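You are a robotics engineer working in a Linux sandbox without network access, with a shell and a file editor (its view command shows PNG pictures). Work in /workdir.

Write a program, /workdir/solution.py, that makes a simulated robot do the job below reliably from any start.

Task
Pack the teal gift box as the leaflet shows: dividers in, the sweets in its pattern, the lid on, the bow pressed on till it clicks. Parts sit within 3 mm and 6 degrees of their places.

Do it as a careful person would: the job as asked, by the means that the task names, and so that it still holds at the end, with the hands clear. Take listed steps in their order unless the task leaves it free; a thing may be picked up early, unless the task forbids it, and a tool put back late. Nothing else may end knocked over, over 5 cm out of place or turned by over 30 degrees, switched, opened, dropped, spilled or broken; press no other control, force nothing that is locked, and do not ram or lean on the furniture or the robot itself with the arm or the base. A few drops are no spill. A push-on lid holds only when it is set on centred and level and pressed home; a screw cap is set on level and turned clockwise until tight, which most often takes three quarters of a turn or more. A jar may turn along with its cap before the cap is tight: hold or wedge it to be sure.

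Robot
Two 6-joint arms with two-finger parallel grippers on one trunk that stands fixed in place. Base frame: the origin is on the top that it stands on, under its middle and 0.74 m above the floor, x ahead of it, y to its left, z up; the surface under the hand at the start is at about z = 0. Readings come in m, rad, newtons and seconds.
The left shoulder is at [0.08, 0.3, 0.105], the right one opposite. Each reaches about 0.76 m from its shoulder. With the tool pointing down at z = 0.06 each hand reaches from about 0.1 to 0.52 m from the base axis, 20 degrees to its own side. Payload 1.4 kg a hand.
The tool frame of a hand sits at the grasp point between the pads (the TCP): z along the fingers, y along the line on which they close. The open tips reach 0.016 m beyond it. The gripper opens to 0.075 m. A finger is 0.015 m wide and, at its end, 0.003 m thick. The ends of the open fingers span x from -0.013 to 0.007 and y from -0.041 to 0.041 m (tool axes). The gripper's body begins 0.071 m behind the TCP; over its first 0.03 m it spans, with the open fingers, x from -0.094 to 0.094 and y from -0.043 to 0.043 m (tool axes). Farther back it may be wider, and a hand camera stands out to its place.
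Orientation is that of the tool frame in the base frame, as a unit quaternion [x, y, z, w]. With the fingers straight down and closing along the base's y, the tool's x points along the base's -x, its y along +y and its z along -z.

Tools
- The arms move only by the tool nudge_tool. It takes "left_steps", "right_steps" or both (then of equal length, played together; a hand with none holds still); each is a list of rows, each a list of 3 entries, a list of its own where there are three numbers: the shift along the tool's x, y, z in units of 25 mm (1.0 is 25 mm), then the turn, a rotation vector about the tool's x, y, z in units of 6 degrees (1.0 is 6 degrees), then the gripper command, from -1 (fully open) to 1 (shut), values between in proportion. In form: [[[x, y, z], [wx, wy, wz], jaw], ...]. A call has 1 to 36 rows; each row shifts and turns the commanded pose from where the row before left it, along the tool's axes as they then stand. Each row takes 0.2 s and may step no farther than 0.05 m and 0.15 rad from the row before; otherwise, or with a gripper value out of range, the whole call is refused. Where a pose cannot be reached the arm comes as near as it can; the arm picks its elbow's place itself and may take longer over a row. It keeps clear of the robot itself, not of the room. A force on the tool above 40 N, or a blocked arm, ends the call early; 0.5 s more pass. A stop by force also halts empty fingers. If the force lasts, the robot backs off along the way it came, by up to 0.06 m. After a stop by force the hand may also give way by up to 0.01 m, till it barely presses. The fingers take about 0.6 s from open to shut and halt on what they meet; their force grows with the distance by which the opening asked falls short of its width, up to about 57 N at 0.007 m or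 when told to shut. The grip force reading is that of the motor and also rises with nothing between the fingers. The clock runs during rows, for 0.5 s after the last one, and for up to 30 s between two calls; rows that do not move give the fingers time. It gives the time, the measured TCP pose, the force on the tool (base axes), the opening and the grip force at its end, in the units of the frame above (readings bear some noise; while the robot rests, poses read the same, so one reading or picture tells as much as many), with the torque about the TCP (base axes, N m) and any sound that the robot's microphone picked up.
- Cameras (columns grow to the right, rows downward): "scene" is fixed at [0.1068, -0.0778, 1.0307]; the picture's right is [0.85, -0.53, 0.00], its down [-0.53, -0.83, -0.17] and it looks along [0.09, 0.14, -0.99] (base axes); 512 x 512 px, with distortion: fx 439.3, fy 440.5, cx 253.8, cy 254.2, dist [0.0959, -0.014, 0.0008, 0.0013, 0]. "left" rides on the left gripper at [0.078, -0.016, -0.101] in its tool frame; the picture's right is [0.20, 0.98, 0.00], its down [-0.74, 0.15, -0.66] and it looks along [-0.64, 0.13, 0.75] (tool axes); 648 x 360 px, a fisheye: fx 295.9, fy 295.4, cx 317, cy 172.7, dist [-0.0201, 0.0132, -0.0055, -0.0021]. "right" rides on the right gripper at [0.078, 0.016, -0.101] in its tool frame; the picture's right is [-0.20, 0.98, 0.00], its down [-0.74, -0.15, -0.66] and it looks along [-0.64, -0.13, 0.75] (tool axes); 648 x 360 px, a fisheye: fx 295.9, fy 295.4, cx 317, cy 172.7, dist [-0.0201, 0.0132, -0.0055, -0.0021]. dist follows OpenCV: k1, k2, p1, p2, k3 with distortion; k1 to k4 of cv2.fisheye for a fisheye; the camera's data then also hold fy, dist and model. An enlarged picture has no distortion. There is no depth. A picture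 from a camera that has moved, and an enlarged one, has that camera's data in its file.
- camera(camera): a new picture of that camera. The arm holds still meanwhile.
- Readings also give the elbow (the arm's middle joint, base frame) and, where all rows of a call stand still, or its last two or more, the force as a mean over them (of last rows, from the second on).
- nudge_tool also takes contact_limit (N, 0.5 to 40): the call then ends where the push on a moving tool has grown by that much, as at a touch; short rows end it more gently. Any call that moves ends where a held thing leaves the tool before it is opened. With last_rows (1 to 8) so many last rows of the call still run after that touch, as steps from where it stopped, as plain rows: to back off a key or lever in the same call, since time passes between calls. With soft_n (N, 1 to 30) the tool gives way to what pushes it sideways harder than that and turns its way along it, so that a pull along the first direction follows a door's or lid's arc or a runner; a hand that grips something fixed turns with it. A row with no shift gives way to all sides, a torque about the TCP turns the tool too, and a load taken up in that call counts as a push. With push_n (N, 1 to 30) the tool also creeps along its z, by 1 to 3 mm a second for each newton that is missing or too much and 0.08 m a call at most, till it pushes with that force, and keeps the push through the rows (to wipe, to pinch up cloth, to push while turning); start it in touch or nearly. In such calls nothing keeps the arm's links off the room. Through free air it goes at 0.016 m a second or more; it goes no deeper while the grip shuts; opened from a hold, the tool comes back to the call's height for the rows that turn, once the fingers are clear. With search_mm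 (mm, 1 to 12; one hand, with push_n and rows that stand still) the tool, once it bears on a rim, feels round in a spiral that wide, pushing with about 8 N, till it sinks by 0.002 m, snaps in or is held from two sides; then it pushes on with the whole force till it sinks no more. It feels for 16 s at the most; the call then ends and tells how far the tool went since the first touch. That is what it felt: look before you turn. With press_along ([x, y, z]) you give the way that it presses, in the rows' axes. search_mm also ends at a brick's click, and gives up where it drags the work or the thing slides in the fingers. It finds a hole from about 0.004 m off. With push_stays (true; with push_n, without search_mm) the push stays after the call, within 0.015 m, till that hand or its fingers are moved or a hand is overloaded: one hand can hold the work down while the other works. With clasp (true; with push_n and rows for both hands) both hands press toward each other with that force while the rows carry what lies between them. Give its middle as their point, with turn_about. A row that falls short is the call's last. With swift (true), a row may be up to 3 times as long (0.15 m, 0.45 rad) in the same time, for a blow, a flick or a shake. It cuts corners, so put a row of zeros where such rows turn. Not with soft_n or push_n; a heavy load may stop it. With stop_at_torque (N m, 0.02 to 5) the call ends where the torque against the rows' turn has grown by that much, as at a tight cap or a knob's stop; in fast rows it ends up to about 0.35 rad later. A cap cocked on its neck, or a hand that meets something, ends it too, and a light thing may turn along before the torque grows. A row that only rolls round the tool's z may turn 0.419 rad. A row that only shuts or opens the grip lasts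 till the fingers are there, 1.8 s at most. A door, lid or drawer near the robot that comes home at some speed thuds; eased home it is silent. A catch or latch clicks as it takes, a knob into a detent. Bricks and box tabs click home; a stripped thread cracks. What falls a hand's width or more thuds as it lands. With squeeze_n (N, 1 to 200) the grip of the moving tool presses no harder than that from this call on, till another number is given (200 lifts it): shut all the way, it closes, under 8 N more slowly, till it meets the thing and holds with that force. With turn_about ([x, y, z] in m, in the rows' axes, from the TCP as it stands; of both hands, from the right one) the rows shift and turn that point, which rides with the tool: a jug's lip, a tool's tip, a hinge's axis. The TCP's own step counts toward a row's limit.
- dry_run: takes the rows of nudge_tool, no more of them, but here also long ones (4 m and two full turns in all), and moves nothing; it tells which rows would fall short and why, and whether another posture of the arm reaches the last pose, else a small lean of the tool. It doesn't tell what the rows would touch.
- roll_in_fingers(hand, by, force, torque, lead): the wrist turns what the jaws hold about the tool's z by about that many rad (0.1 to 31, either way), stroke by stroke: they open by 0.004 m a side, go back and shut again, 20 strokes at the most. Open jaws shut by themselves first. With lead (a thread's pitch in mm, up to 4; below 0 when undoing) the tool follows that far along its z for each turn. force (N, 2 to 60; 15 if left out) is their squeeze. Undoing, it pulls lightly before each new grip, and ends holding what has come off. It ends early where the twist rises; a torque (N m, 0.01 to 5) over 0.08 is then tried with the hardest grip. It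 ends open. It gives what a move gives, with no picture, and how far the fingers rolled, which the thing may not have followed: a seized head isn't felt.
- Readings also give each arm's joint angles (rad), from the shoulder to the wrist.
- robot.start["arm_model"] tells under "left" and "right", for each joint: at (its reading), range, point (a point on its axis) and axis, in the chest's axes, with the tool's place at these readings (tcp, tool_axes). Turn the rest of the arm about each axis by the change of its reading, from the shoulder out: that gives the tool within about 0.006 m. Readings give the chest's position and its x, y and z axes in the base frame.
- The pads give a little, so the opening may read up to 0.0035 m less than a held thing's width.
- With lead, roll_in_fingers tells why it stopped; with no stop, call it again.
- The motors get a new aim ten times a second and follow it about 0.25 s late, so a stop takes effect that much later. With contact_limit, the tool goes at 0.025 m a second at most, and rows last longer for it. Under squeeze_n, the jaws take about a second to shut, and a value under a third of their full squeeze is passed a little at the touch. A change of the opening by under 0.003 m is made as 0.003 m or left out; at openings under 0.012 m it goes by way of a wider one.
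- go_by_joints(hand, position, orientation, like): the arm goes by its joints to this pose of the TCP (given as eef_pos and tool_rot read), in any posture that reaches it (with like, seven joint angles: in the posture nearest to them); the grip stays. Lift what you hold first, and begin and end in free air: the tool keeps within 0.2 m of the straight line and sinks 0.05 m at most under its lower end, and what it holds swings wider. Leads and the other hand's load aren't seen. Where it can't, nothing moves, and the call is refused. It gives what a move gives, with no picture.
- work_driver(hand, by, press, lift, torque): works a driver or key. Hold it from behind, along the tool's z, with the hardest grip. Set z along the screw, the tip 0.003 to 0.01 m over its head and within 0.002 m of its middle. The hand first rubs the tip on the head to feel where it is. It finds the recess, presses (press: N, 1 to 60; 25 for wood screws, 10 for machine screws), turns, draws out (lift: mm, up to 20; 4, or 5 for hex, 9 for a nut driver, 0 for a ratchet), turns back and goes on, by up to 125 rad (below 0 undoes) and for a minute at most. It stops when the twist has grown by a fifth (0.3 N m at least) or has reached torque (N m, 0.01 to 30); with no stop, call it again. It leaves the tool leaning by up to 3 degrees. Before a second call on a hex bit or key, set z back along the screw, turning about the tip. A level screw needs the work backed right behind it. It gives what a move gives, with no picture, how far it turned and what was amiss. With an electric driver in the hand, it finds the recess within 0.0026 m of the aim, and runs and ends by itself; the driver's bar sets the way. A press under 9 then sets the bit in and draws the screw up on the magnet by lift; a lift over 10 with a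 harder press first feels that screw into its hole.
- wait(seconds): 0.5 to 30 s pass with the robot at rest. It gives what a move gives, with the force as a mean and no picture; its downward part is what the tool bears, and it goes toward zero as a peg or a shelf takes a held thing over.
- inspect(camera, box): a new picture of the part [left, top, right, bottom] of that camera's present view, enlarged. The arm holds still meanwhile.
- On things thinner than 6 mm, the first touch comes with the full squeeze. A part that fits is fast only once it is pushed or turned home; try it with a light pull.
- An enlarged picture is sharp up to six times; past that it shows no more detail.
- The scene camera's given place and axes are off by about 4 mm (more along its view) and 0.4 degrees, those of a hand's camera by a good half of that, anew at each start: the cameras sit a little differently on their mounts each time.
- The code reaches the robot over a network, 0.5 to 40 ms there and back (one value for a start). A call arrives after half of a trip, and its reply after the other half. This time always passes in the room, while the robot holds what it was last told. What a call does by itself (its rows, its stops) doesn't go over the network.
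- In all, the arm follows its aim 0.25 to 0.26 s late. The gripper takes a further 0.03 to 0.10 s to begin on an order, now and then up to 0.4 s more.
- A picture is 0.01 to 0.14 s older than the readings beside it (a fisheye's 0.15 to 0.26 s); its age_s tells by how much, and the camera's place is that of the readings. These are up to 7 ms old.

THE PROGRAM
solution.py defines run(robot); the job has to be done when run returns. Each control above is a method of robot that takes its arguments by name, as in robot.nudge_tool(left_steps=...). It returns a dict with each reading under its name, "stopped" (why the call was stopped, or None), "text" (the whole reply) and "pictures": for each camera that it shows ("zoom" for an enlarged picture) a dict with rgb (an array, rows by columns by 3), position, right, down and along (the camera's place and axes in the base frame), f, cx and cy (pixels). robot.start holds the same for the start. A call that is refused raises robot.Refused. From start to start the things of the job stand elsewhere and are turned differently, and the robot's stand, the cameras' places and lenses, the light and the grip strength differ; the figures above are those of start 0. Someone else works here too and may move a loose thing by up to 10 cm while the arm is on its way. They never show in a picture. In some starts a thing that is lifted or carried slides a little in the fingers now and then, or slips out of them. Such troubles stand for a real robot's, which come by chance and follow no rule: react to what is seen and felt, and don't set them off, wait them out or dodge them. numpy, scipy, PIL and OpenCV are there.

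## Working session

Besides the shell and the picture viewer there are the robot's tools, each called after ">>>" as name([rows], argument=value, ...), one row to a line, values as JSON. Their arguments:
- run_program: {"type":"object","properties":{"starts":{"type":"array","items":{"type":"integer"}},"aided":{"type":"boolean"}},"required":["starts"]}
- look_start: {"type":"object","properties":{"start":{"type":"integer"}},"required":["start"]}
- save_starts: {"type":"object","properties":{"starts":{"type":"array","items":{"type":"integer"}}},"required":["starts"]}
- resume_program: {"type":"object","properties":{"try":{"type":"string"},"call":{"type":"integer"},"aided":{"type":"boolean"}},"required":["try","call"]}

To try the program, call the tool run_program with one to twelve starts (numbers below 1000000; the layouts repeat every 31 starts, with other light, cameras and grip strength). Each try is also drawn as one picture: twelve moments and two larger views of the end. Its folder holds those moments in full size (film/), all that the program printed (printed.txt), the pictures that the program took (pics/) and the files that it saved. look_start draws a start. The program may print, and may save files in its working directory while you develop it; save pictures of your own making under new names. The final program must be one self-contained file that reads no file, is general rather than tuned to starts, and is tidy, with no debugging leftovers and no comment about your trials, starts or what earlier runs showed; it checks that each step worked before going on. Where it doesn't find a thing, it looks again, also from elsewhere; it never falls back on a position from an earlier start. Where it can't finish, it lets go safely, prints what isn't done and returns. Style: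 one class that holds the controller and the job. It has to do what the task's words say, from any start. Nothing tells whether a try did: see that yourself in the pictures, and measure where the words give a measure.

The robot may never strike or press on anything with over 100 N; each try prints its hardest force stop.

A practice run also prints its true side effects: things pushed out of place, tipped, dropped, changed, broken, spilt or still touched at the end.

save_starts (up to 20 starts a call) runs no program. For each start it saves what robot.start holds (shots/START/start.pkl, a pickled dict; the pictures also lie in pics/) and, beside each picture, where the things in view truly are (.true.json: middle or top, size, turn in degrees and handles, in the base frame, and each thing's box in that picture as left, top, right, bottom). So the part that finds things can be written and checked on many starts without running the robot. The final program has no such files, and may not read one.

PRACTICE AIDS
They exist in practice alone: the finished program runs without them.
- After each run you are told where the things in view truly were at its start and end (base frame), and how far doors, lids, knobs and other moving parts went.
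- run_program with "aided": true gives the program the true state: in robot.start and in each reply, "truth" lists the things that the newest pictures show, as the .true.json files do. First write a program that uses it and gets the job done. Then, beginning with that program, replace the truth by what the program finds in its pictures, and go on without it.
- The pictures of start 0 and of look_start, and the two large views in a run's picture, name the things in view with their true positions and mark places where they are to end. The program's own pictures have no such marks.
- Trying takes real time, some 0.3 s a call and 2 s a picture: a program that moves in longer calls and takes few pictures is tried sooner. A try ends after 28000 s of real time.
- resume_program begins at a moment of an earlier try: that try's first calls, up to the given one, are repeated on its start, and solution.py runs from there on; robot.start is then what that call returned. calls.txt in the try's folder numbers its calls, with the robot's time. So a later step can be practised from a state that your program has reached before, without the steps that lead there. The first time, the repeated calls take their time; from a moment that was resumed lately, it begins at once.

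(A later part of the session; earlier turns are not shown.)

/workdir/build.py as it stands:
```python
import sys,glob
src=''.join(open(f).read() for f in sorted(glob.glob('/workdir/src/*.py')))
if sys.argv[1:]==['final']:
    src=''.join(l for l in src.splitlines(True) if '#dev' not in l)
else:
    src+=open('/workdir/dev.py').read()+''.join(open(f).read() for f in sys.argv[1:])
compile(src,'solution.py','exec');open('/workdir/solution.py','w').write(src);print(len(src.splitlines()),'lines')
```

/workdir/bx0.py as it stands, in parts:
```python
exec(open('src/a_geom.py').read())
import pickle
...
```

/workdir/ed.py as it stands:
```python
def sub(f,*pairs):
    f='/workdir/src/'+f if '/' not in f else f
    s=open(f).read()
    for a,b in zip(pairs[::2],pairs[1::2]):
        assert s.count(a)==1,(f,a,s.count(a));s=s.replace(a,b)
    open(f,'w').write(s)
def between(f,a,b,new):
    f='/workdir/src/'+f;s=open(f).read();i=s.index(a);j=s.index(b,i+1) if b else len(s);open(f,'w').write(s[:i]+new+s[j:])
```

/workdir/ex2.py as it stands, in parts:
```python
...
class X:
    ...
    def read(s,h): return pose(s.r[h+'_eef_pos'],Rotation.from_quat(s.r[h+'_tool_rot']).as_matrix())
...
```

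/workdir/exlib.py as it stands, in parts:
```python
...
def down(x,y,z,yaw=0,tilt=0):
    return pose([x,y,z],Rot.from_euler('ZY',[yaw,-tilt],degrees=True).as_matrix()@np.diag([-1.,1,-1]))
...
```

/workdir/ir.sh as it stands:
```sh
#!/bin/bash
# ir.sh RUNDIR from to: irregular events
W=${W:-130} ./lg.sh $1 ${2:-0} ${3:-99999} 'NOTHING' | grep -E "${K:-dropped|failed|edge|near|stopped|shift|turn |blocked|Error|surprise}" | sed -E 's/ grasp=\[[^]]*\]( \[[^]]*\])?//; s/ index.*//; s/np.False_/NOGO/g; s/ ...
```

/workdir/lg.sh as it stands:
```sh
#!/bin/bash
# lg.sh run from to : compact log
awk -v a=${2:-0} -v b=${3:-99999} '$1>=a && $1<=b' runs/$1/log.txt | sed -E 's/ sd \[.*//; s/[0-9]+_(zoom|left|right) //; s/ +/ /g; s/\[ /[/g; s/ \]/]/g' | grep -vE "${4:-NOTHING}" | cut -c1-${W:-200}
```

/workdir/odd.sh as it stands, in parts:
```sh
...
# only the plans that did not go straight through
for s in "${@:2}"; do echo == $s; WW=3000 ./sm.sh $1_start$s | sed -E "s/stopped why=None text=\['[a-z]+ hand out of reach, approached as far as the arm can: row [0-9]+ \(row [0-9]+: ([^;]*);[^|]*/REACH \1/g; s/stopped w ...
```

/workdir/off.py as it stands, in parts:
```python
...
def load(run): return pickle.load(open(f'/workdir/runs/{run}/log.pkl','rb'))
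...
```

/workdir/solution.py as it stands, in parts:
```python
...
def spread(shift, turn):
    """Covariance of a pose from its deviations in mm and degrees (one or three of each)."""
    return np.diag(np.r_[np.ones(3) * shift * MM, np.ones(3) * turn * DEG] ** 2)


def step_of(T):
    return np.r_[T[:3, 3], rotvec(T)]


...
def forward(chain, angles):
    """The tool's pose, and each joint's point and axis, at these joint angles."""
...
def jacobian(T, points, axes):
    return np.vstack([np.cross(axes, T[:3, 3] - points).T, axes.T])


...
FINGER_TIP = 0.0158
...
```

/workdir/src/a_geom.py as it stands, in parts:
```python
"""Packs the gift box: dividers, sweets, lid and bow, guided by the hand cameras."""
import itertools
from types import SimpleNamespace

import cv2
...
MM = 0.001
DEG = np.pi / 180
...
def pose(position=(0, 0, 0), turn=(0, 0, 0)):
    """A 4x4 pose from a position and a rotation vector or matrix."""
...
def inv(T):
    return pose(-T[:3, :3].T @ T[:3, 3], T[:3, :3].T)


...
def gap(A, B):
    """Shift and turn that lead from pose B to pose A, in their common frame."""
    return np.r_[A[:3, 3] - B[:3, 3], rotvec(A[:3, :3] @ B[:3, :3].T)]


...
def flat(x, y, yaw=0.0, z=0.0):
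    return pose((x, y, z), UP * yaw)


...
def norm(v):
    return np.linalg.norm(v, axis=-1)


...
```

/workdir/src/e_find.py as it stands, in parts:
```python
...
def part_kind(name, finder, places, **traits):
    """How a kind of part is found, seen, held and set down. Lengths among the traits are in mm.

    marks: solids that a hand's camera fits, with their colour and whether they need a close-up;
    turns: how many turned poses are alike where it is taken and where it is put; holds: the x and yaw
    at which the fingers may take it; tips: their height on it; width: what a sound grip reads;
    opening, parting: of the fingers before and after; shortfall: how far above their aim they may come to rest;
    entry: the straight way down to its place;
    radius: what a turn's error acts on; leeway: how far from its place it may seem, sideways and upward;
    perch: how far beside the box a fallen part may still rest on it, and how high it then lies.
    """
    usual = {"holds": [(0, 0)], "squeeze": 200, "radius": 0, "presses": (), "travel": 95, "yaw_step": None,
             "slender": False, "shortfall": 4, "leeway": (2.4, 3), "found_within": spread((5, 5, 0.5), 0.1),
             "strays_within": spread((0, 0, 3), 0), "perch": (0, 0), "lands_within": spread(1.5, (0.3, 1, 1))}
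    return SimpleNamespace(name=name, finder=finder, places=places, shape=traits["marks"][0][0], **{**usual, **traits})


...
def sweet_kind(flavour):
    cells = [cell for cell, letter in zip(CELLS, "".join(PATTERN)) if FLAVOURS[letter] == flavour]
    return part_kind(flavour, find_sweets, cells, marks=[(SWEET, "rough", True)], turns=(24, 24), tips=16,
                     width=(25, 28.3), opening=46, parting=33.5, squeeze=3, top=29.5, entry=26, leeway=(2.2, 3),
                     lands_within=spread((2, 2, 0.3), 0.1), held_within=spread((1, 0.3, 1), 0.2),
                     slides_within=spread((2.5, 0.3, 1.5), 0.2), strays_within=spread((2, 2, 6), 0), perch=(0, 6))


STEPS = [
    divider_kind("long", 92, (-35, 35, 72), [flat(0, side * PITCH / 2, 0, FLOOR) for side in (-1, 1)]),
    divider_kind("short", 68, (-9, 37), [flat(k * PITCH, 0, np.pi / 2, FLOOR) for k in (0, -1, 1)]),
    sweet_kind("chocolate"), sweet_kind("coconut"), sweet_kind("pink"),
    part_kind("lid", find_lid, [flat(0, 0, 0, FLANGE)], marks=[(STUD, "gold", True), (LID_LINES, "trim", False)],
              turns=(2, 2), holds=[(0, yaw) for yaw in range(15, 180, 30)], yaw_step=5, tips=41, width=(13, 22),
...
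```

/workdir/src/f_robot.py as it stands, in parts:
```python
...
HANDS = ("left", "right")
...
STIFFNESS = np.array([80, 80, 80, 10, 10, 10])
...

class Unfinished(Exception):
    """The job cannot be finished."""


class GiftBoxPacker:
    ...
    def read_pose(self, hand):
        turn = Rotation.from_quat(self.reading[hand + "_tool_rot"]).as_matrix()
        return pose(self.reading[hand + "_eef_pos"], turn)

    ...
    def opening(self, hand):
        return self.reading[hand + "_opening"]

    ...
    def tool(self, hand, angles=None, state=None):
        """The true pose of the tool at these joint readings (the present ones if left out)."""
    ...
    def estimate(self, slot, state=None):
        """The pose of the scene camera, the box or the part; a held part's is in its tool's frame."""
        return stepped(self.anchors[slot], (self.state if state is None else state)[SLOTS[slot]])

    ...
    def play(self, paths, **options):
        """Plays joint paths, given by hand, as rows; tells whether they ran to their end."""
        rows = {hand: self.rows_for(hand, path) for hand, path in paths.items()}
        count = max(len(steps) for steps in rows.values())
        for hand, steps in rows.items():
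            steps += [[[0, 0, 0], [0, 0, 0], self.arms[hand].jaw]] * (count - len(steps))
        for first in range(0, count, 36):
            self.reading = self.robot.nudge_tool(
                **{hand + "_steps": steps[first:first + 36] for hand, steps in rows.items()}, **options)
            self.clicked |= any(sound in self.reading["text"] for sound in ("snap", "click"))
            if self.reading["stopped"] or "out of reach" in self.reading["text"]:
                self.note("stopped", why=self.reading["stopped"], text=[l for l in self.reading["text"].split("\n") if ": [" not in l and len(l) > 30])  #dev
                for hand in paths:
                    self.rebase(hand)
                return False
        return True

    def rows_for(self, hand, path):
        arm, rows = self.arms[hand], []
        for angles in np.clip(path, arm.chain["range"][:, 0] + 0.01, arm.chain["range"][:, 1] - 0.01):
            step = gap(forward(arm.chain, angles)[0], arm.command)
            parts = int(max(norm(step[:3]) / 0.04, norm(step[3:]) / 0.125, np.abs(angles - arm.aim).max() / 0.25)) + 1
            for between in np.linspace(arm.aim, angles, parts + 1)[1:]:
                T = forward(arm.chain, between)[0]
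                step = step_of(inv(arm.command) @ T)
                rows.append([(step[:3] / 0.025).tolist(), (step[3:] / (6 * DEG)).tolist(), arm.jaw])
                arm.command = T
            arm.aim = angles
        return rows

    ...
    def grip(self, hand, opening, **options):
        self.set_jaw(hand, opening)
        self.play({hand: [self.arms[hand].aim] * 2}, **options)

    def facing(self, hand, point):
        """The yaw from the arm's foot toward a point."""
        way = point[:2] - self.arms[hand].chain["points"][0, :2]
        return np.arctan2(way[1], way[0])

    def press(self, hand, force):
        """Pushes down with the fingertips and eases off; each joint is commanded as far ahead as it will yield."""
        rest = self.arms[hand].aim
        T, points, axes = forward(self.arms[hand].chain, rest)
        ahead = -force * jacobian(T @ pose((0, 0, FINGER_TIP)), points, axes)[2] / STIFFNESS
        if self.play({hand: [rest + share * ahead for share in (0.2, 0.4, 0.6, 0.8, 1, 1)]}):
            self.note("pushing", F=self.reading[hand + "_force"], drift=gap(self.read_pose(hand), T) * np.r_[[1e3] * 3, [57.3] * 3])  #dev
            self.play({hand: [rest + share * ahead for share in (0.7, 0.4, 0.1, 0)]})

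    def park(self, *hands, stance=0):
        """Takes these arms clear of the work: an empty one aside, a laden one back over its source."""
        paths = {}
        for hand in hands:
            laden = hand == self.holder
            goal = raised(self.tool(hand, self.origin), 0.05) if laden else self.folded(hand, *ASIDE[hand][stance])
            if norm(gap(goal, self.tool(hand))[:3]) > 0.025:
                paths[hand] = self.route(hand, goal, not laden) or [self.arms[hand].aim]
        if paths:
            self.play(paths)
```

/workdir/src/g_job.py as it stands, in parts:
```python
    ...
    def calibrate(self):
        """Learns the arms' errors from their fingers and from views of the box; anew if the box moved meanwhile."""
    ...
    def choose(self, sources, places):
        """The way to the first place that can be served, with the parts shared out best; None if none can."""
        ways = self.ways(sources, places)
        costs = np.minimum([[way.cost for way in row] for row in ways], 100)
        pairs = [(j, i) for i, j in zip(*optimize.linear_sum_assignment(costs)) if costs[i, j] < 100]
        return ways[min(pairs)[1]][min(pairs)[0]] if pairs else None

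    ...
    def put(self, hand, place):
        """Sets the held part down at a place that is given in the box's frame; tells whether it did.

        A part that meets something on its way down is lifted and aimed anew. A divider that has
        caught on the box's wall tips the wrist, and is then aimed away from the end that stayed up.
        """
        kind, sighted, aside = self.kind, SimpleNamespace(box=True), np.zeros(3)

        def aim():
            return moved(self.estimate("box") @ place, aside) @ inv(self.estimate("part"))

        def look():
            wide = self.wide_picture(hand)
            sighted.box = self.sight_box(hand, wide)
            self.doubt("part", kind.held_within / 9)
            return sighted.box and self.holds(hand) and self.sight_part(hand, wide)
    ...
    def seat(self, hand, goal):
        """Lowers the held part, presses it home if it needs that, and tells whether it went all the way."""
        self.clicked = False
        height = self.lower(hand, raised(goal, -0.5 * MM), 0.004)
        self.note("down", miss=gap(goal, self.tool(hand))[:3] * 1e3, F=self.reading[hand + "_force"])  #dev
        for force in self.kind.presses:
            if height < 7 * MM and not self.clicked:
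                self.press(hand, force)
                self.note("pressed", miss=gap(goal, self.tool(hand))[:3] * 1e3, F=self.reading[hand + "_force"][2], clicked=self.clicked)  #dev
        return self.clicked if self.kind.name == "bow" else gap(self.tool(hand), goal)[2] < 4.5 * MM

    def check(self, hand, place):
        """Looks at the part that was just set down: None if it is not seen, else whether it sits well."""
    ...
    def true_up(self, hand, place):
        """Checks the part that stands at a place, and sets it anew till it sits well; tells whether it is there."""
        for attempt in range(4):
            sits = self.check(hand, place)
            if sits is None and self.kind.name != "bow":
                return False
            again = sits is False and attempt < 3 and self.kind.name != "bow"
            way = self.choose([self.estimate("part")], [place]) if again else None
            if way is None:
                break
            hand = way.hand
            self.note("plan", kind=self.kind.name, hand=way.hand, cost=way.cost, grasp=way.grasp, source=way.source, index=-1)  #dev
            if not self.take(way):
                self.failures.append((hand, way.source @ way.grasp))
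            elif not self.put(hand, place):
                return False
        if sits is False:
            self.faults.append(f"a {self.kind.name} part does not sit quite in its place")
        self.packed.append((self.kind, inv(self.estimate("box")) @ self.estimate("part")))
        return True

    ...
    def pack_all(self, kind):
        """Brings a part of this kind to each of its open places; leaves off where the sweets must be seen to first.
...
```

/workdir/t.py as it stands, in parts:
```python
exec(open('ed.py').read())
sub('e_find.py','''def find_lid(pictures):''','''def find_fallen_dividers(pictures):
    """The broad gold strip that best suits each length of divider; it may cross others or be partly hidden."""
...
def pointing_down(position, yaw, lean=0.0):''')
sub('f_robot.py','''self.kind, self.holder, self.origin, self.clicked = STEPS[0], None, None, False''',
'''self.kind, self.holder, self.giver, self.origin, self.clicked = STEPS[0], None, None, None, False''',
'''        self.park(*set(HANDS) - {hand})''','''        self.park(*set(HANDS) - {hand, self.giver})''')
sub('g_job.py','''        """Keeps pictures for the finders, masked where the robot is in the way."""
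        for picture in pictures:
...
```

```bash
cd /workdir; cat > t86.py <<'E'
import pickle,numpy as np
np.set_printoptions(precision=2,suppress=True,linewidth=200)
rows=pickle.load(open('place.pkl','rb'))
def frames(r):
    m=r['R'][:2,:2]@r['miss'][:2];foot=np.array([.06,.3 if r['hand']=='left' else -.3]);u=r['pos'][:2]-foot;u/=np.hypot(*u)
    t=r['tool'][:2,0]/np.hypot(*r['tool'][:2,0])
    return m,{'base':np.eye(2),'radial':np.array([u,[-u[1],u[0]]]),'tool':np.array([t,[-t[1],t[0]]])}
A=[r for L in rows for r in L]
for fr in('radial','tool'):
    for h in('left','right'):
        X=np.array([frames(r)[1][fr]@frames(r)[0] for r in A if r['hand']==h]);D=np.array([frames(r)[1][fr]@r['down'][:2] for r in A if r['hand']==h]);print(fr,h,len(X),'mean',X.mean(0),'sd',X.std(0),'down',D.mean(0),D.std(0))
for fr in('base','radial','tool'):
  for ell in(.5,1,2,100):
    for lam in(.5,1,2):
        E=[];Er=[]
        for L in rows:
            for i,r in enumerate(L):
                m,F=frames(r);P=[p for p in L[:i] if p['hand']==r['hand']]
                w=np.array([np.exp(-(np.linalg.norm(p['q']-r['q'])/ell)**2) for p in P])
                pred=sum((wi*frames(p)[1][fr]@frames(p)[0] for wi,p in zip(w,P)),np.zeros(2))/(w.sum()+lam)
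                E.append(np.hypot(*(F[fr]@m-pred)))
                if r['redo']: Er.append(E[-1])
        E=np.array(E)
        if lam==1: print(fr,ell,lam,'rms %.2f >2.2 %.3f redo rms %.2f'%(np.sqrt((E**2).mean()),(E>2.2).mean(),np.sqrt(np.mean(np.square(Er)))))
E=np.array([np.hypot(*(frames(r)[0]+.8*r['down'][:2])) for r in A]);print('with down: rms %.2f %.3f'%(np.sqrt((E**2).mean()),(E>2.2).mean()))
print('redo raw',np.sqrt(np.mean([(r['miss'][:2]**2).sum() for r in A if r['redo']])))
E
python t86.py
```

```text
radial left 120 mean [0.77 0.09] sd [1.08 0.65] down [-0.31  0.02] [0.89 0.62]
radial right 233 mean [ 0.98 -0.03] sd [1.3  0.66] down [-0.61 -0.05] [0.89 0.72]
tool left 120 mean [-0.78 -0.14] sd [1.09 0.61] down [ 0.26 -0.  ] [0.91 0.62]
tool right 233 mean [-0.85  0.08] sd [1.33 0.76] down [ 0.39 -0.  ] [0.89 0.86]
base 0.5 1 rms 1.50 >2.2 0.110 redo rms 1.38
base 1 1 rms 1.49 >2.2 0.096 redo rms 1.36
base 2 1 rms 1.49 >2.2 0.091 redo rms 1.36
base 100 1 rms 1.49 >2.2 0.085 redo rms 1.38
radial 0.5 1 rms 1.50 >2.2 0.110 redo rms 1.38
radial 1 1 rms 1.48 >2.2 0.091 redo rms 1.37
radial 2 1 rms 1.48 >2.2 0.093 redo rms 1.37
radial 100 1 rms 1.49 >2.2 0.079 redo rms 1.39
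tool 0.5 1 rms 1.50 >2.2 0.110 redo rms 1.39
tool 1 1 rms 1.50 >2.2 0.110 redo rms 1.44
tool 2 1 rms 1.52 >2.2 0.105 redo rms 1.51
tool 100 1 rms 1.54 >2.2 0.116 redo rms 1.57
with down: rms 1.19 0.025
redo raw 1.6464254468605788
```

```bash
cd /workdir; cat >> t86.py <<'E'
print()
X=np.array([frames(r)[1]['radial']@frames(r)[0] for r in A]);D=np.array([frames(r)[1]['radial']@r['down'][:2] for r in A])
lean=np.array([(frames(r)[1]['radial']@r['tool'][:2,2])[0] for r in A]);rad=np.array([np.hypot(*(r['pos'][:2]-[.06,.3 if r['hand']=='left' else -.3])) for r in A]);dz=np.array([r['down'][2] for r in A])
for name,B in (('const',np.ones((len(A),1))),('lean',np.c_[np.ones(len(A)),lean]),('rad',np.c_[np.ones(len(A)),rad-.35]),('both',np.c_[np.ones(len(A)),lean,rad-.35]),('dz',np.c_[np.ones(len(A)),lean,rad-.35,dz])):
    c=np.linalg.lstsq(B,X[:,0],rcond=None)[0];E=np.hypot(X[:,0]-B@c,X[:,1]);print(name,c,'rms %.2f %.3f %.3f'%(np.sqrt((E**2).mean()),(E>2.2).mean(),(E>3).mean()))
for a,b in((0,.2),(.2,.27),(.27,.34),(.34,.4),(.4,.45),(.45,.7)):
    s=(rad>a)&(rad<=b);print(a,b,s.sum(),X[s].mean(0),X[s].std(0),D[s].mean(0),D[s].std(0),dz[s].mean().round(1))
E
python t86.py | tail -12
```

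```text
const [0.91] rms 1.40 0.062 0.017
lean [0.69 2.59] rms 1.35 0.057 0.020
rad [0.96 2.03] rms 1.38 0.065 0.017
both [0.72 2.39 0.63] rms 1.35 0.057 0.023
dz [ 0.21  2.53 -0.18 -0.55] rms 1.27 0.042 0.011
0 0.2 38 [0.25 0.15] [0.92 0.61] [0.04 0.08] [0.82 0.58] -0.5
0.2 0.27 81 [1.01 0.01] [1.06 0.71] [-0.46  0.05] [0.87 0.68] -0.8
0.27 0.34 75 [ 0.92 -0.05] [1.16 0.65] [-0.54 -0.08] [0.89 0.72] -0.8
0.34 0.4 66 [ 0.87 -0.02] [1.39 0.55] [-0.69 -0.11] [0.77 0.71] -1.0
0.4 0.45 51 [0.96 0.02] [0.95 0.6 ] [-0.64 -0.03] [0.73 0.61] -1.2
0.45 0.7 42 [1.29 0.05] [1.66 0.78] [-0.58 -0.02] [1.19 0.74] -0.8
```

```bash
cd /workdir; for s in 313 315 316 318 319; do echo "== $s"; n=$(grep -E " (failed|stopped)" runs/041_start$s/log.txt | cut -d' ' -f1 | tr '\n' ' '); K='plan|failed|stopped|turn |blocked|cells' W=200 ./ir.sh 041_start$s | sed -E 's/text=.*//; s/; the commanded.*//; s/ +/ /g; s/kind=//; s/hand=//; s/ heading.*//; s/\] \[.*/]/' | grep -B1 -A2 -E "failed|held thing|turn|blocked" | cut -c1-100; done
```

```text
== 313
552 plan pink right cost=0.348 source=[472.3 -247.8 4.]
562 stopped in row 6 (right hand): the held thing left the tool
564 failed 
568 cells share=[0, 0, 0]
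576 plan pink right cost=2.355 source=[477.4 -368.5 4.]
588 stopped in row 17 (right hand): the held thing left the tool
590 failed 
594 cells share=[0, 0, 0]
602 plan pink left cost=2.868 source=[278.5 -161.5 4.]
620 failed 
626 cells share=[0, 0, 0]
634 plan pink left cost=2.913 source=[291. -182. 4.]
== 315
458 plan pink right cost=0.042 source=[430.9 -238.2 4.]
470 stopped in row 21 (right hand): the held thing left the tool
472 failed 
476 cells share=[0, 0, 100, 0]
476 plan pink left cost=0.018 source=[252.3 -4.1 4.6]
487 turn right cost=2.572 turn=33.37 tilt=108.37
522 turn right cost=1.831 turn=0.0 tilt=68.677
546 turn right cost=1.909 turn=0.0 tilt=68.827
573 turn right cost=1.837 turn=0.0 tilt=68.497
597 turn right cost=1.675 turn=54.435 tilt=68.435
648 cells share=[0, 0, 0]
656 plan pink right cost=2.163 source=[463.5 -354.5 4.]
== 316
546 plan pink right cost=0.033 source=[291.3 -236.3 4.]
557 stopped in row 11 (right hand): the held thing left the tool
559 failed 
563 cells share=[0, 0, 0]
571 plan pink right cost=2.055 source=[341.5 -276.5 4.]
580 turn right cost=0.274 turn=32.747 tilt=107.747
607 turn right cost=1.018 turn=54.542 tilt=68.542
658 plan pink left cost=2.319 source=[224.5 -57.5 4.8]
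698 cells share=[0, 0]
== 318
793 None 
794 failed 
803 plan bow left cost=4.084 source=[46. 92. 0.]
817 failed 
825 plan bow left cost=5.106 source=[45.8 91.8 0.]
== 319
368 plan coconut right cost=0.041 source=[303. -318.5 4.]
396 failed 
404 plan coconut right cost=0.555 source=[328.4 -161. 4.]
433 plan pink right cost=0.347 source=[360.5 -335. 4.]
```

```bash
cd /workdir; ./lg.sh 041_start322 91 160 'creep' | sed -E 's/ t[0-9]+//' | cut -c1-140 | head -40; ./lg.sh 041_start310 690 746 'creep|flavour' | sed -E 's/ t[0-9]+//' | cut -c1-140 | head -50
```

```text
91 search name=long looks=4 found=[[143.0, 482.0]]
91 search name=long looks=4 found=[[143.0, 482.0]]
91 plan kind=long hand=left cost=0.169 grasp=[-35. 0. 22.8] [0. 180. 0.] source=[143.2 481.9 8.] [0. 0. 109.] index=[0. 23.5]
95 fit gold share 0.91 n 185 d [-1.5 0.8 4.8] [1.1 -1. 0.5]
97 fit gold share 0.96 n 135 d [-0.1 -0.1 1.3] [-0.6 0.2 0.5]
97 settle miss=[0.3 -0.2 0.4 0.2 -0.6 0.4] error=1.572
99 down miss=[-0.2 -0.8 -0.2] part=[143.7 480. 8.2] [0.2 0.1 109.9] F=[1.2, 1.9, -1.3]
100 grip opening=1.9 F=57.0 held=[1.1 0. 0.2] [0. 0.2 0.]
105 fit teal share 0.99 n 325 d [-0.3 0.6 -0.3] [0.1 0.1 -0.]
105 fit gold share 0.99 n 75 d [0.2 -0. 0.3] [-0.3 0. 0.1]
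108 fit teal share 0.99 n 278 d [0.4 -0.5 -0.] [-0.2 0. -0.2]
108 fit gold share 0.97 n 74 d [-0. 0.1 0.] [-0. -0.2 0.]
108 settle miss=[-0.7 0.4 -0.5 0.3 0.4 -0.2] error=1.725
111 fit teal share 0.98 n 279 d [-0.2 0.4 0.3] [-0. 0.1 0.1]
111 fit gold share 0.97 n 74 d [-0. 0. 0.] [-0.1 -0.1 0.]
111 settle miss=[0.5 -0.3 0.8 -0.2 -0.1 -0.1] error=1.144
111 held held=[-34. 0. 22.9] [-0.1 -179.9 -0.4] opening=1.9
116 down miss=[0.2 0. -0.6] F=[1.5, -0.7, 0.2]
121 fit teal share 0.92 n 309 d [-0. -0.4 0.2] [-0.4 -0.1 -0.1]
121 fit gold share 0.96 n 201 d [0.6 0.1 0.4] [-0.4 -0.5 -0.4]
121 check miss=[0.5 -0.2 1.] tilt=0.501
121 search name=long looks=4 found=[]
121 failed 
121 search name=long looks=0 found=[]
129 search name=long looks=1 found=[]
136 search name=long looks=2 found=[]
157 search name=long looks=3 found=[[175.0, 487.0]]
157 plan kind=long hand=left cost=0.329 grasp=[35. 0. 22.8] [0. 180. 0.] source=[175.4 487.1 8.] [0. 0. 109.2] index=[0. -23.5]
159 fit gold share 0.93 n 177 d [3.9 -2.2 2.8] [0.9 -0.7 0.4]
690 fit rough share 0.85 n 80 d [0.5 0.2 0.4] [0.1 -0. -0.]
690 check miss=[-1.1 -0.1 0.2] tilt=0.006
690 search name=pink looks=1 found=[[306.0, -282.0], [302.0, -222.0], [298.0, -162.0]]
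690 plan kind=pink hand=right cost=0.156 grasp=[-0. 0. 31.8] [0. 180. 0.] source=[305.8 -282.3 4.] [0. 0. 0.] index=[-23.5 0.]
694 fit rough share 0.13 n 14 d [0.8 -0.8 0.] [-0. 0. 0.]
694 search name=pink looks=1 found=[[302.0, -222.0], [298.0, -162.0]]
703 search name=pink looks=2 found=[[300.0, -222.0], [296.0, -162.0]]
724 search name=pink looks=3 found=[[300.0, -222.0], [296.0, -162.0]]
746 search name=pink looks=4 found=[[300.0, -222.0], [296.0, -162.0], [217.0, -233.0]]
746 plan kind=pink hand=right cost=0.15 grasp=[-0. 0. 31.8] [0. 180. 0.] source=[296.5 -161.5 4.] [0. 0. 30.] index=[-23.5 0.]
```

```bash
cd /workdir; ./lg.sh 041_start318 775 846 'creep' | sed -E 's/ t[0-9]+//; s/why=None //; s/approached as far as the arm can//' | cut -c1-190 | head -40; ./lg.sh 041_start319 368 404 'creep|flavour' | sed -E 's/ t[0-9]+//' | cut -c1-140 | tail -14;  ./lg.sh 041_start313 602 622 'creep' | sed -E 's/ t[0-9]+//' | cut -c1-140 | tail -16
```

```text
776 down miss=[-0.1 0.2 -1.1] F=[-1.4, -2.8, -2.2]
777 pushing F=[-2.8, -1.9, 9.7] drift=[-0.4 -1.9 -1.3 -0.6 0. 0.]
778 pressed miss=[-0.5 0.6 -1.] F=-1.6 clicked=False
783 fit veiled teal share 0.69 n 285 d [0.2 -0.2 0.1] [-0. -0.1 -0.]
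784 fit gold share 0.99 n 67 d [0.2 0.7 0.] [0. -0.4 -0.2]
784 fit trim share 0.91 n 293 d [-0.3 -0. 0.1] [0.1 0.5 0.1]
784 check miss=[0.5 0. 1.1] tilt=0.034
784 search name=bow looks=1 found=[[46.0, 92.0]]
784 search name=bow looks=1 found=[[46.0, 92.0]]
784 plan kind=bow hand=left cost=2.127 grasp=[-3.2 -3.2 19.4] [-59.1 142.7 14.2] source=[45.5 91.7 0.] [0. 0. 180.] index=[0. 0.]
790 fit red share 0.77 n 124 d [-1.1 -0.5 0.9] [0.5 -0.5 0.]
791 stopped text=["left hand out of reach, : row 16 (row 16: the arm would meet the robot's body; short by 0.005 m and 0.035 rad)"]
792 fit red share 0.63 n 109 d [1.7 0. 0.4] [0.2 -0.1 0.1]
792 settle miss=[0.2 0.5 -4.7 -0.4 -0. 0.4] error=1.453
793 stopped text=["left hand out of reach, : row 1 (row 1: the arm would meet the robot's body; short by 0.006 m and 0.0 rad)"]
794 failed 
794 search name=bow looks=0 found=[]
803 search name=bow looks=1 found=[[46.0, 92.0]]
803 plan kind=bow hand=left cost=4.084 grasp=[-3.2 -3.2 19.4] [-59.1 142.7 14.2] source=[46. 92. 0.] [0. 0. 180.] index=[0. 0.]
807 fit red share 0.75 n 116 d [-1.6 -0.7 0.3] [0.1 -0.3 -0.2]
812 fit red share 0.72 n 157 d [-1. 1.7 1.3] [0.1 -0.2 -0.]
812 settle miss=[-2.5 0.8 0.1 0. 0.1 -0.1] error=2.66
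814 fit red share 0.67 n 144 d [0.3 0.1 -0.1] [0. -0.1 -0.]
814 settle miss=[0.5 -0.7 2.1 0.2 -0.1 0.2] error=1.29
817 failed 
817 search name=bow looks=0 found=[]
825 search name=bow looks=1 found=[[46.0, 92.0]]
825 plan kind=bow hand=left cost=5.106 grasp=[-3.2 -3.2 19.4] [-59.1 142.7 14.2] source=[45.8 91.8 0.] [0. 0. 180.] index=[0. 0.]
829 fit red share 0.76 n 121 d [-1.8 -0.9 0.1] [0.1 -0.3 -0.2]
831 fit red share 0.66 n 105 d [1.9 -0.5 0.5] [-0. -0.2 0.1]
831 settle miss=[-0.9 -0.5 -0.8 0.1 0.5 0.5] error=1.224
833 down miss=[-1.4 0.5 -0.7] part=[44.7 91.9 0.1] [-0. -0. -154.2] F=[-1.0, 0.8, -0.8]
834 grip opening=41.7 F=59.3 held=[0.1 0. 0.6] [-0. 0.2 0.]
838 fit trim share 0.96 n 172 d [1.5 0.3 0.7] [0. -0.1 -0.1]
839 fit red share 0.62 n 75 d [0.1 0.4 -0.5] [1.9 -0.1 1.6]
841 fit trim share 0.97 n 197 d [0.2 0.2 0.2] [-0. -0.1 0.]
842 fit red share 0.63 n 76 d [0.2 0.2 -0.1] [0.3 -0.3 0.2]
842 settle miss=[-1.1 -0.9 -0.3 -0.4 0.3 -0.3] error=1.488
844 fit trim share 0.96 n 193 d [-0.3 -0.2 -0.8] [-0. 0. 0.]
845 fit red share 0.65 n 79 d [0. 0. -0.] [0. 0. 0.2]
381 fit rough share 0.79 n 44 d [0.4 0.2 -0.] [-0. -0.1 0.]
384 fit teal share 1.00 n 356 d [0.1 -0.5 -0.5] [0. 0.1 0.]
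385 fit rough share 0.95 n 53 d [0.1 -0. -0.1] [0. -0.1 0.]
385 settle miss=[-0.3 -0.5 -0. 0.1 0.1 0.1] error=0.591
385 held held=[0.4 0.1 32.] [-0. -179.9 0.] opening=26.2
390 down miss=[-0.8 -1.3 -1.7] F=[0.2, -0.2, 0.3]
395 fit teal share 0.99 n 347 d [-0.4 0.3 0.1] [0.1 0.2 0.1]
396 fit rough share 0.95 n 94 d [0.3 -0.2 1.2] [-0.2 -0.1 0.]
396 check miss=[-1. 1.2 0.5] tilt=0.015
396 search name=coconut looks=1 found=[[640.0, 122.0]]
396 failed 
396 search name=coconut looks=0 found=[]
404 search name=coconut looks=1 found=[[328.0, -161.0], [639.0, 126.0]]
404 plan kind=coconut hand=right cost=0.555 grasp=[-2.3 0. 31.9] [0. 161. 0.] source=[328.4 -161. 4.] [0. 0. 30.] index=[-70.5 0.]
602 search name=pink looks=1 found=[[480.0, -428.0], [278.0, -162.0], [472.0, -248.0]]
602 plan kind=pink hand=left cost=2.868 grasp=[-4.5 0. 31.4] [0. 153. 0.] source=[278.5 -161.5 4.] [0. 0. -60.] index=[-23.5 0.]
606 fit rough share 0.98 n 59 d [-2.3 2.5 -3.1] [-0.1 -0. 0.1]
606 flavour ok=True rgb=[75.2 30.1 33.3 105.] m=0.012
608 fit rough share 0.98 n 54 d [0.8 -0.2 -1.5] [-0.3 -0.1 0.]
608 flavour ok=True rgb=[70.7 27.5 30.6 104.] m=0.007
608 settle miss=[-0.4 -2. -2.4 -0.2 0.3 0.1] error=2.506
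610 fit rough share 0.95 n 53 d [0.1 -0.1 0.] [-0. 0.1 0.]
610 flavour ok=True rgb=[68.7 25.8 28.8 100.] m=0.005
610 settle miss=[0.7 1.2 2.6 0.1 -0. -0.2] error=1.929
615 down miss=[0.5 -1.8 4.3] part=[279.9 -159.1 -0.2] [-0. 0. -60.] F=[-2.0, 3.6, -1.3]
616 grip opening=0.0 F=43.8 held=[-2.9 0. -2.2] [0. -0.7 0.]
620 fit rough share 0.69 n 60 d [24. 0.7 0.7] [0. -1.3 -0.]
620 surprise value=70.96
620 failed 
```

```bash
cd /workdir; cp -r src src_041; head -20 src/a_geom.py; cat > p.py <<'E'
from ed import *
between('f_robot.py','    def press(self, hand, force):','    def park(','''    def within_reach(self, hand, angles):
        """Whether the arm would follow a command to these joint angles."""
        arm = self.arms[hand]
        row = row_of(step_of(inv(arm.command) @ forward(arm.chain, angles)[0]), arm.jaw)
        return "fall short" not in self.robot.dry_run(**{hand + "_steps": [row]})["text"]

    def press(self, hand, force):
        """Pushes down with the fingertips and eases off; each joint is commanded as far ahead as it will yield.

        After a click the fingers loosen while half of the push stays, so that they pull nothing off again.
        """
        rest = self.arms[hand].aim
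        T, points, axes = forward(self.arms[hand].chain, rest)
        ahead = -force * jacobian(T @ pose((0, 0, FINGER_TIP)), points, axes)[2] / STIFFNESS

        def push(*shares):
            return self.play({hand: [rest + share * ahead for share in shares]})

        if self.within_reach(hand, rest + 1.05 * ahead) and push(0.2, 0.4, 0.6, 0.8, 1, 1):
            self.note("pushing", F=self.reading[hand + "_force"], drift=gap(self.read_pose(hand), T) * np.r_[[1e3] * 3, [57.3] * 3])  #dev
            if push(0.75, 0.5) and self.clicked:
                self.note("half", F=self.reading[hand + "_force"], drift=gap(self.read_pose(hand), T) * np.r_[[1e3] * 3, [57.3] * 3])  #dev
                self.grip(hand, self.opening(hand) + 12 * MM)
                self.note("loose", F=self.reading[hand + "_force"], drift=gap(self.read_pose(hand), T) * np.r_[[1e3] * 3, [57.3] * 3])  #dev
            push(0.3, 0.1, 0)

''')
sub('f_robot.py',
'''            self.clicked |= any(sound in self.reading["text"] for sound in ("snap", "click"))
''','''            for sound in re.findall("snap|click|pop", str(self.reading.get("heard"))):
                self.clicked = sound != "pop"
''',
'''                step = step_of(inv(arm.command) @ T)
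                rows.append([(step[:3] / 0.025).tolist(), (step[3:] / (6 * DEG)).tolist(), arm.jaw])
''','''                rows.append(row_of(step_of(inv(arm.command) @ T), arm.jaw))
''',
'''class Unfinished(Exception):''','''def row_of(step, jaw):
    """The row of nudge_tool for a step along the tool's axes."""
    return [(step[:3] / 0.025).tolist(), (step[3:] / (6 * DEG)).tolist(), jaw]


class Unfinished(Exception):''')
sub('a_geom.py','import itertools\n','import itertools\nimport re\n')
sub('e_find.py',
'''    entry: the straight way down to its place;
''','''    entry: the straight way down to its place; overrun: how far it comes down beyond its aim, seen from the arm;
''',
'''             "strays_within": spread((0, 0, 3), 0), "perch": (0, 0), "lands_within": spread(1.5, (0.3, 1, 1))}''',
'''             "strays_within": spread((0, 0, 3), 0), "perch": (0, 0), "lands_within": spread(1.5, (0.3, 1, 1)),
             "overrun": 0}''',
'''slides_within=spread((2.5, 0.3, 1.5), 0.2), strays_within=spread((2, 2, 6), 0), perch=(0, 6))''',
'''slides_within=spread((2.5, 0.3, 1.5), 0.2), strays_within=spread((2, 2, 6), 0), perch=(0, 6),
                     overrun=0.8)''')
sub('g_job.py',
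'''        kind, sighted, aside = self.kind, SimpleNamespace(box=True), np.zeros(3)
''','''        kind, sighted = self.kind, SimpleNamespace(box=True)
        aside = -kind.overrun * MM * flat(0, 0, self.facing(hand, (self.estimate("box") @ place)[:3, 3]))[:3, 0]
''',
'''        """Lowers the held part, presses it home if it needs that, and tells whether it went all the way."""''',
'''        """Lowers the held part, presses it home if it needs that, and tells whether it is down."""''',
'''        return self.clicked if self.kind.name == "bow" else gap(self.tool(hand), goal)[2] < 4.5 * MM
''','''        if self.kind.name == "bow" and not self.clicked:
            self.failures.append((hand, goal))
        return self.clicked or gap(self.tool(hand), goal)[2] < 4.5 * MM
''',
'''        """Checks the part that stands at a place, and sets it anew till it sits well; tells whether it is there."""
        for attempt in range(4):
            sits = self.check(hand, place)
            if sits is None and self.kind.name != "bow":
                return False
            again = sits is False and attempt < 3 and self.kind.name != "bow"
            way = self.choose([self.estimate("part")], [place]) if again else None
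''','''        """Checks the part that stands at a place, and sets it anew till it sits well; tells whether it is there.

        The bow is taken anew where it stands and pressed again till it has clicked and stayed on.
        """
        for attempt in range(5):
            sits = self.check(hand, place)
            if self.kind.name == "bow" and self.clicked:
                break
            if sits is None:
                return False
            sits = sits and self.kind.name != "bow"
            way = self.choose([self.estimate("part")], [place]) if attempt < 4 and not sits else None
''')
E
python p.py; python build.py final; awk 'length>120' solution.py; cat e9.py; python - <<'E'
exec(open('off.py').read())
calls=load('041_start313')[0];print([calls[n][2].get('heard','-') for n in (932,933,934,935)])
E
```

```text
"""Packs the gift box: dividers, sweets, lid and bow, guided by the hand cameras."""
import itertools
from types import SimpleNamespace

import cv2
import numpy as np
from scipy import ndimage, optimize
from scipy.spatial import ConvexHull
from scipy.spatial.transform import Rotation

MM = 0.001
DEG = np.pi / 180
UP = np.array([0.0, 0.0, 1.0])


# ---------------------------------------------------------------- poses

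def pose(position=(0, 0, 0), turn=(0, 0, 0)):
    """A 4x4 pose from a position and a rotation vector or matrix."""
    T = np.eye(4)
2139 lines

def experiment(p):
    p.calibrate()
    for kind in STEPS[-2:]: p.pack_all(kind)
    p.park(*HANDS)
['-', 'snap', 'pop', '-']
```

```bash
cd /workdir; cat > e9.py <<'E'


def experiment(p):
    p.calibrate();p.review_due=False
    skip=[int(p.robot.start['left_eef_pos'][0]*1e4)%3==0]*4;press=p.press
    def pressing(hand,force):
        if p.kind.name=='bow' and skip and skip.pop(): return p.note('skipped')
        press(hand,force)
    p.press=pressing
    for kind in STEPS[-2:]: p.pack_all(kind)
    p.park(*HANDS);print(p.clicked,p.faults)
E
python build.py e9.py
```

```text
2241 lines
```

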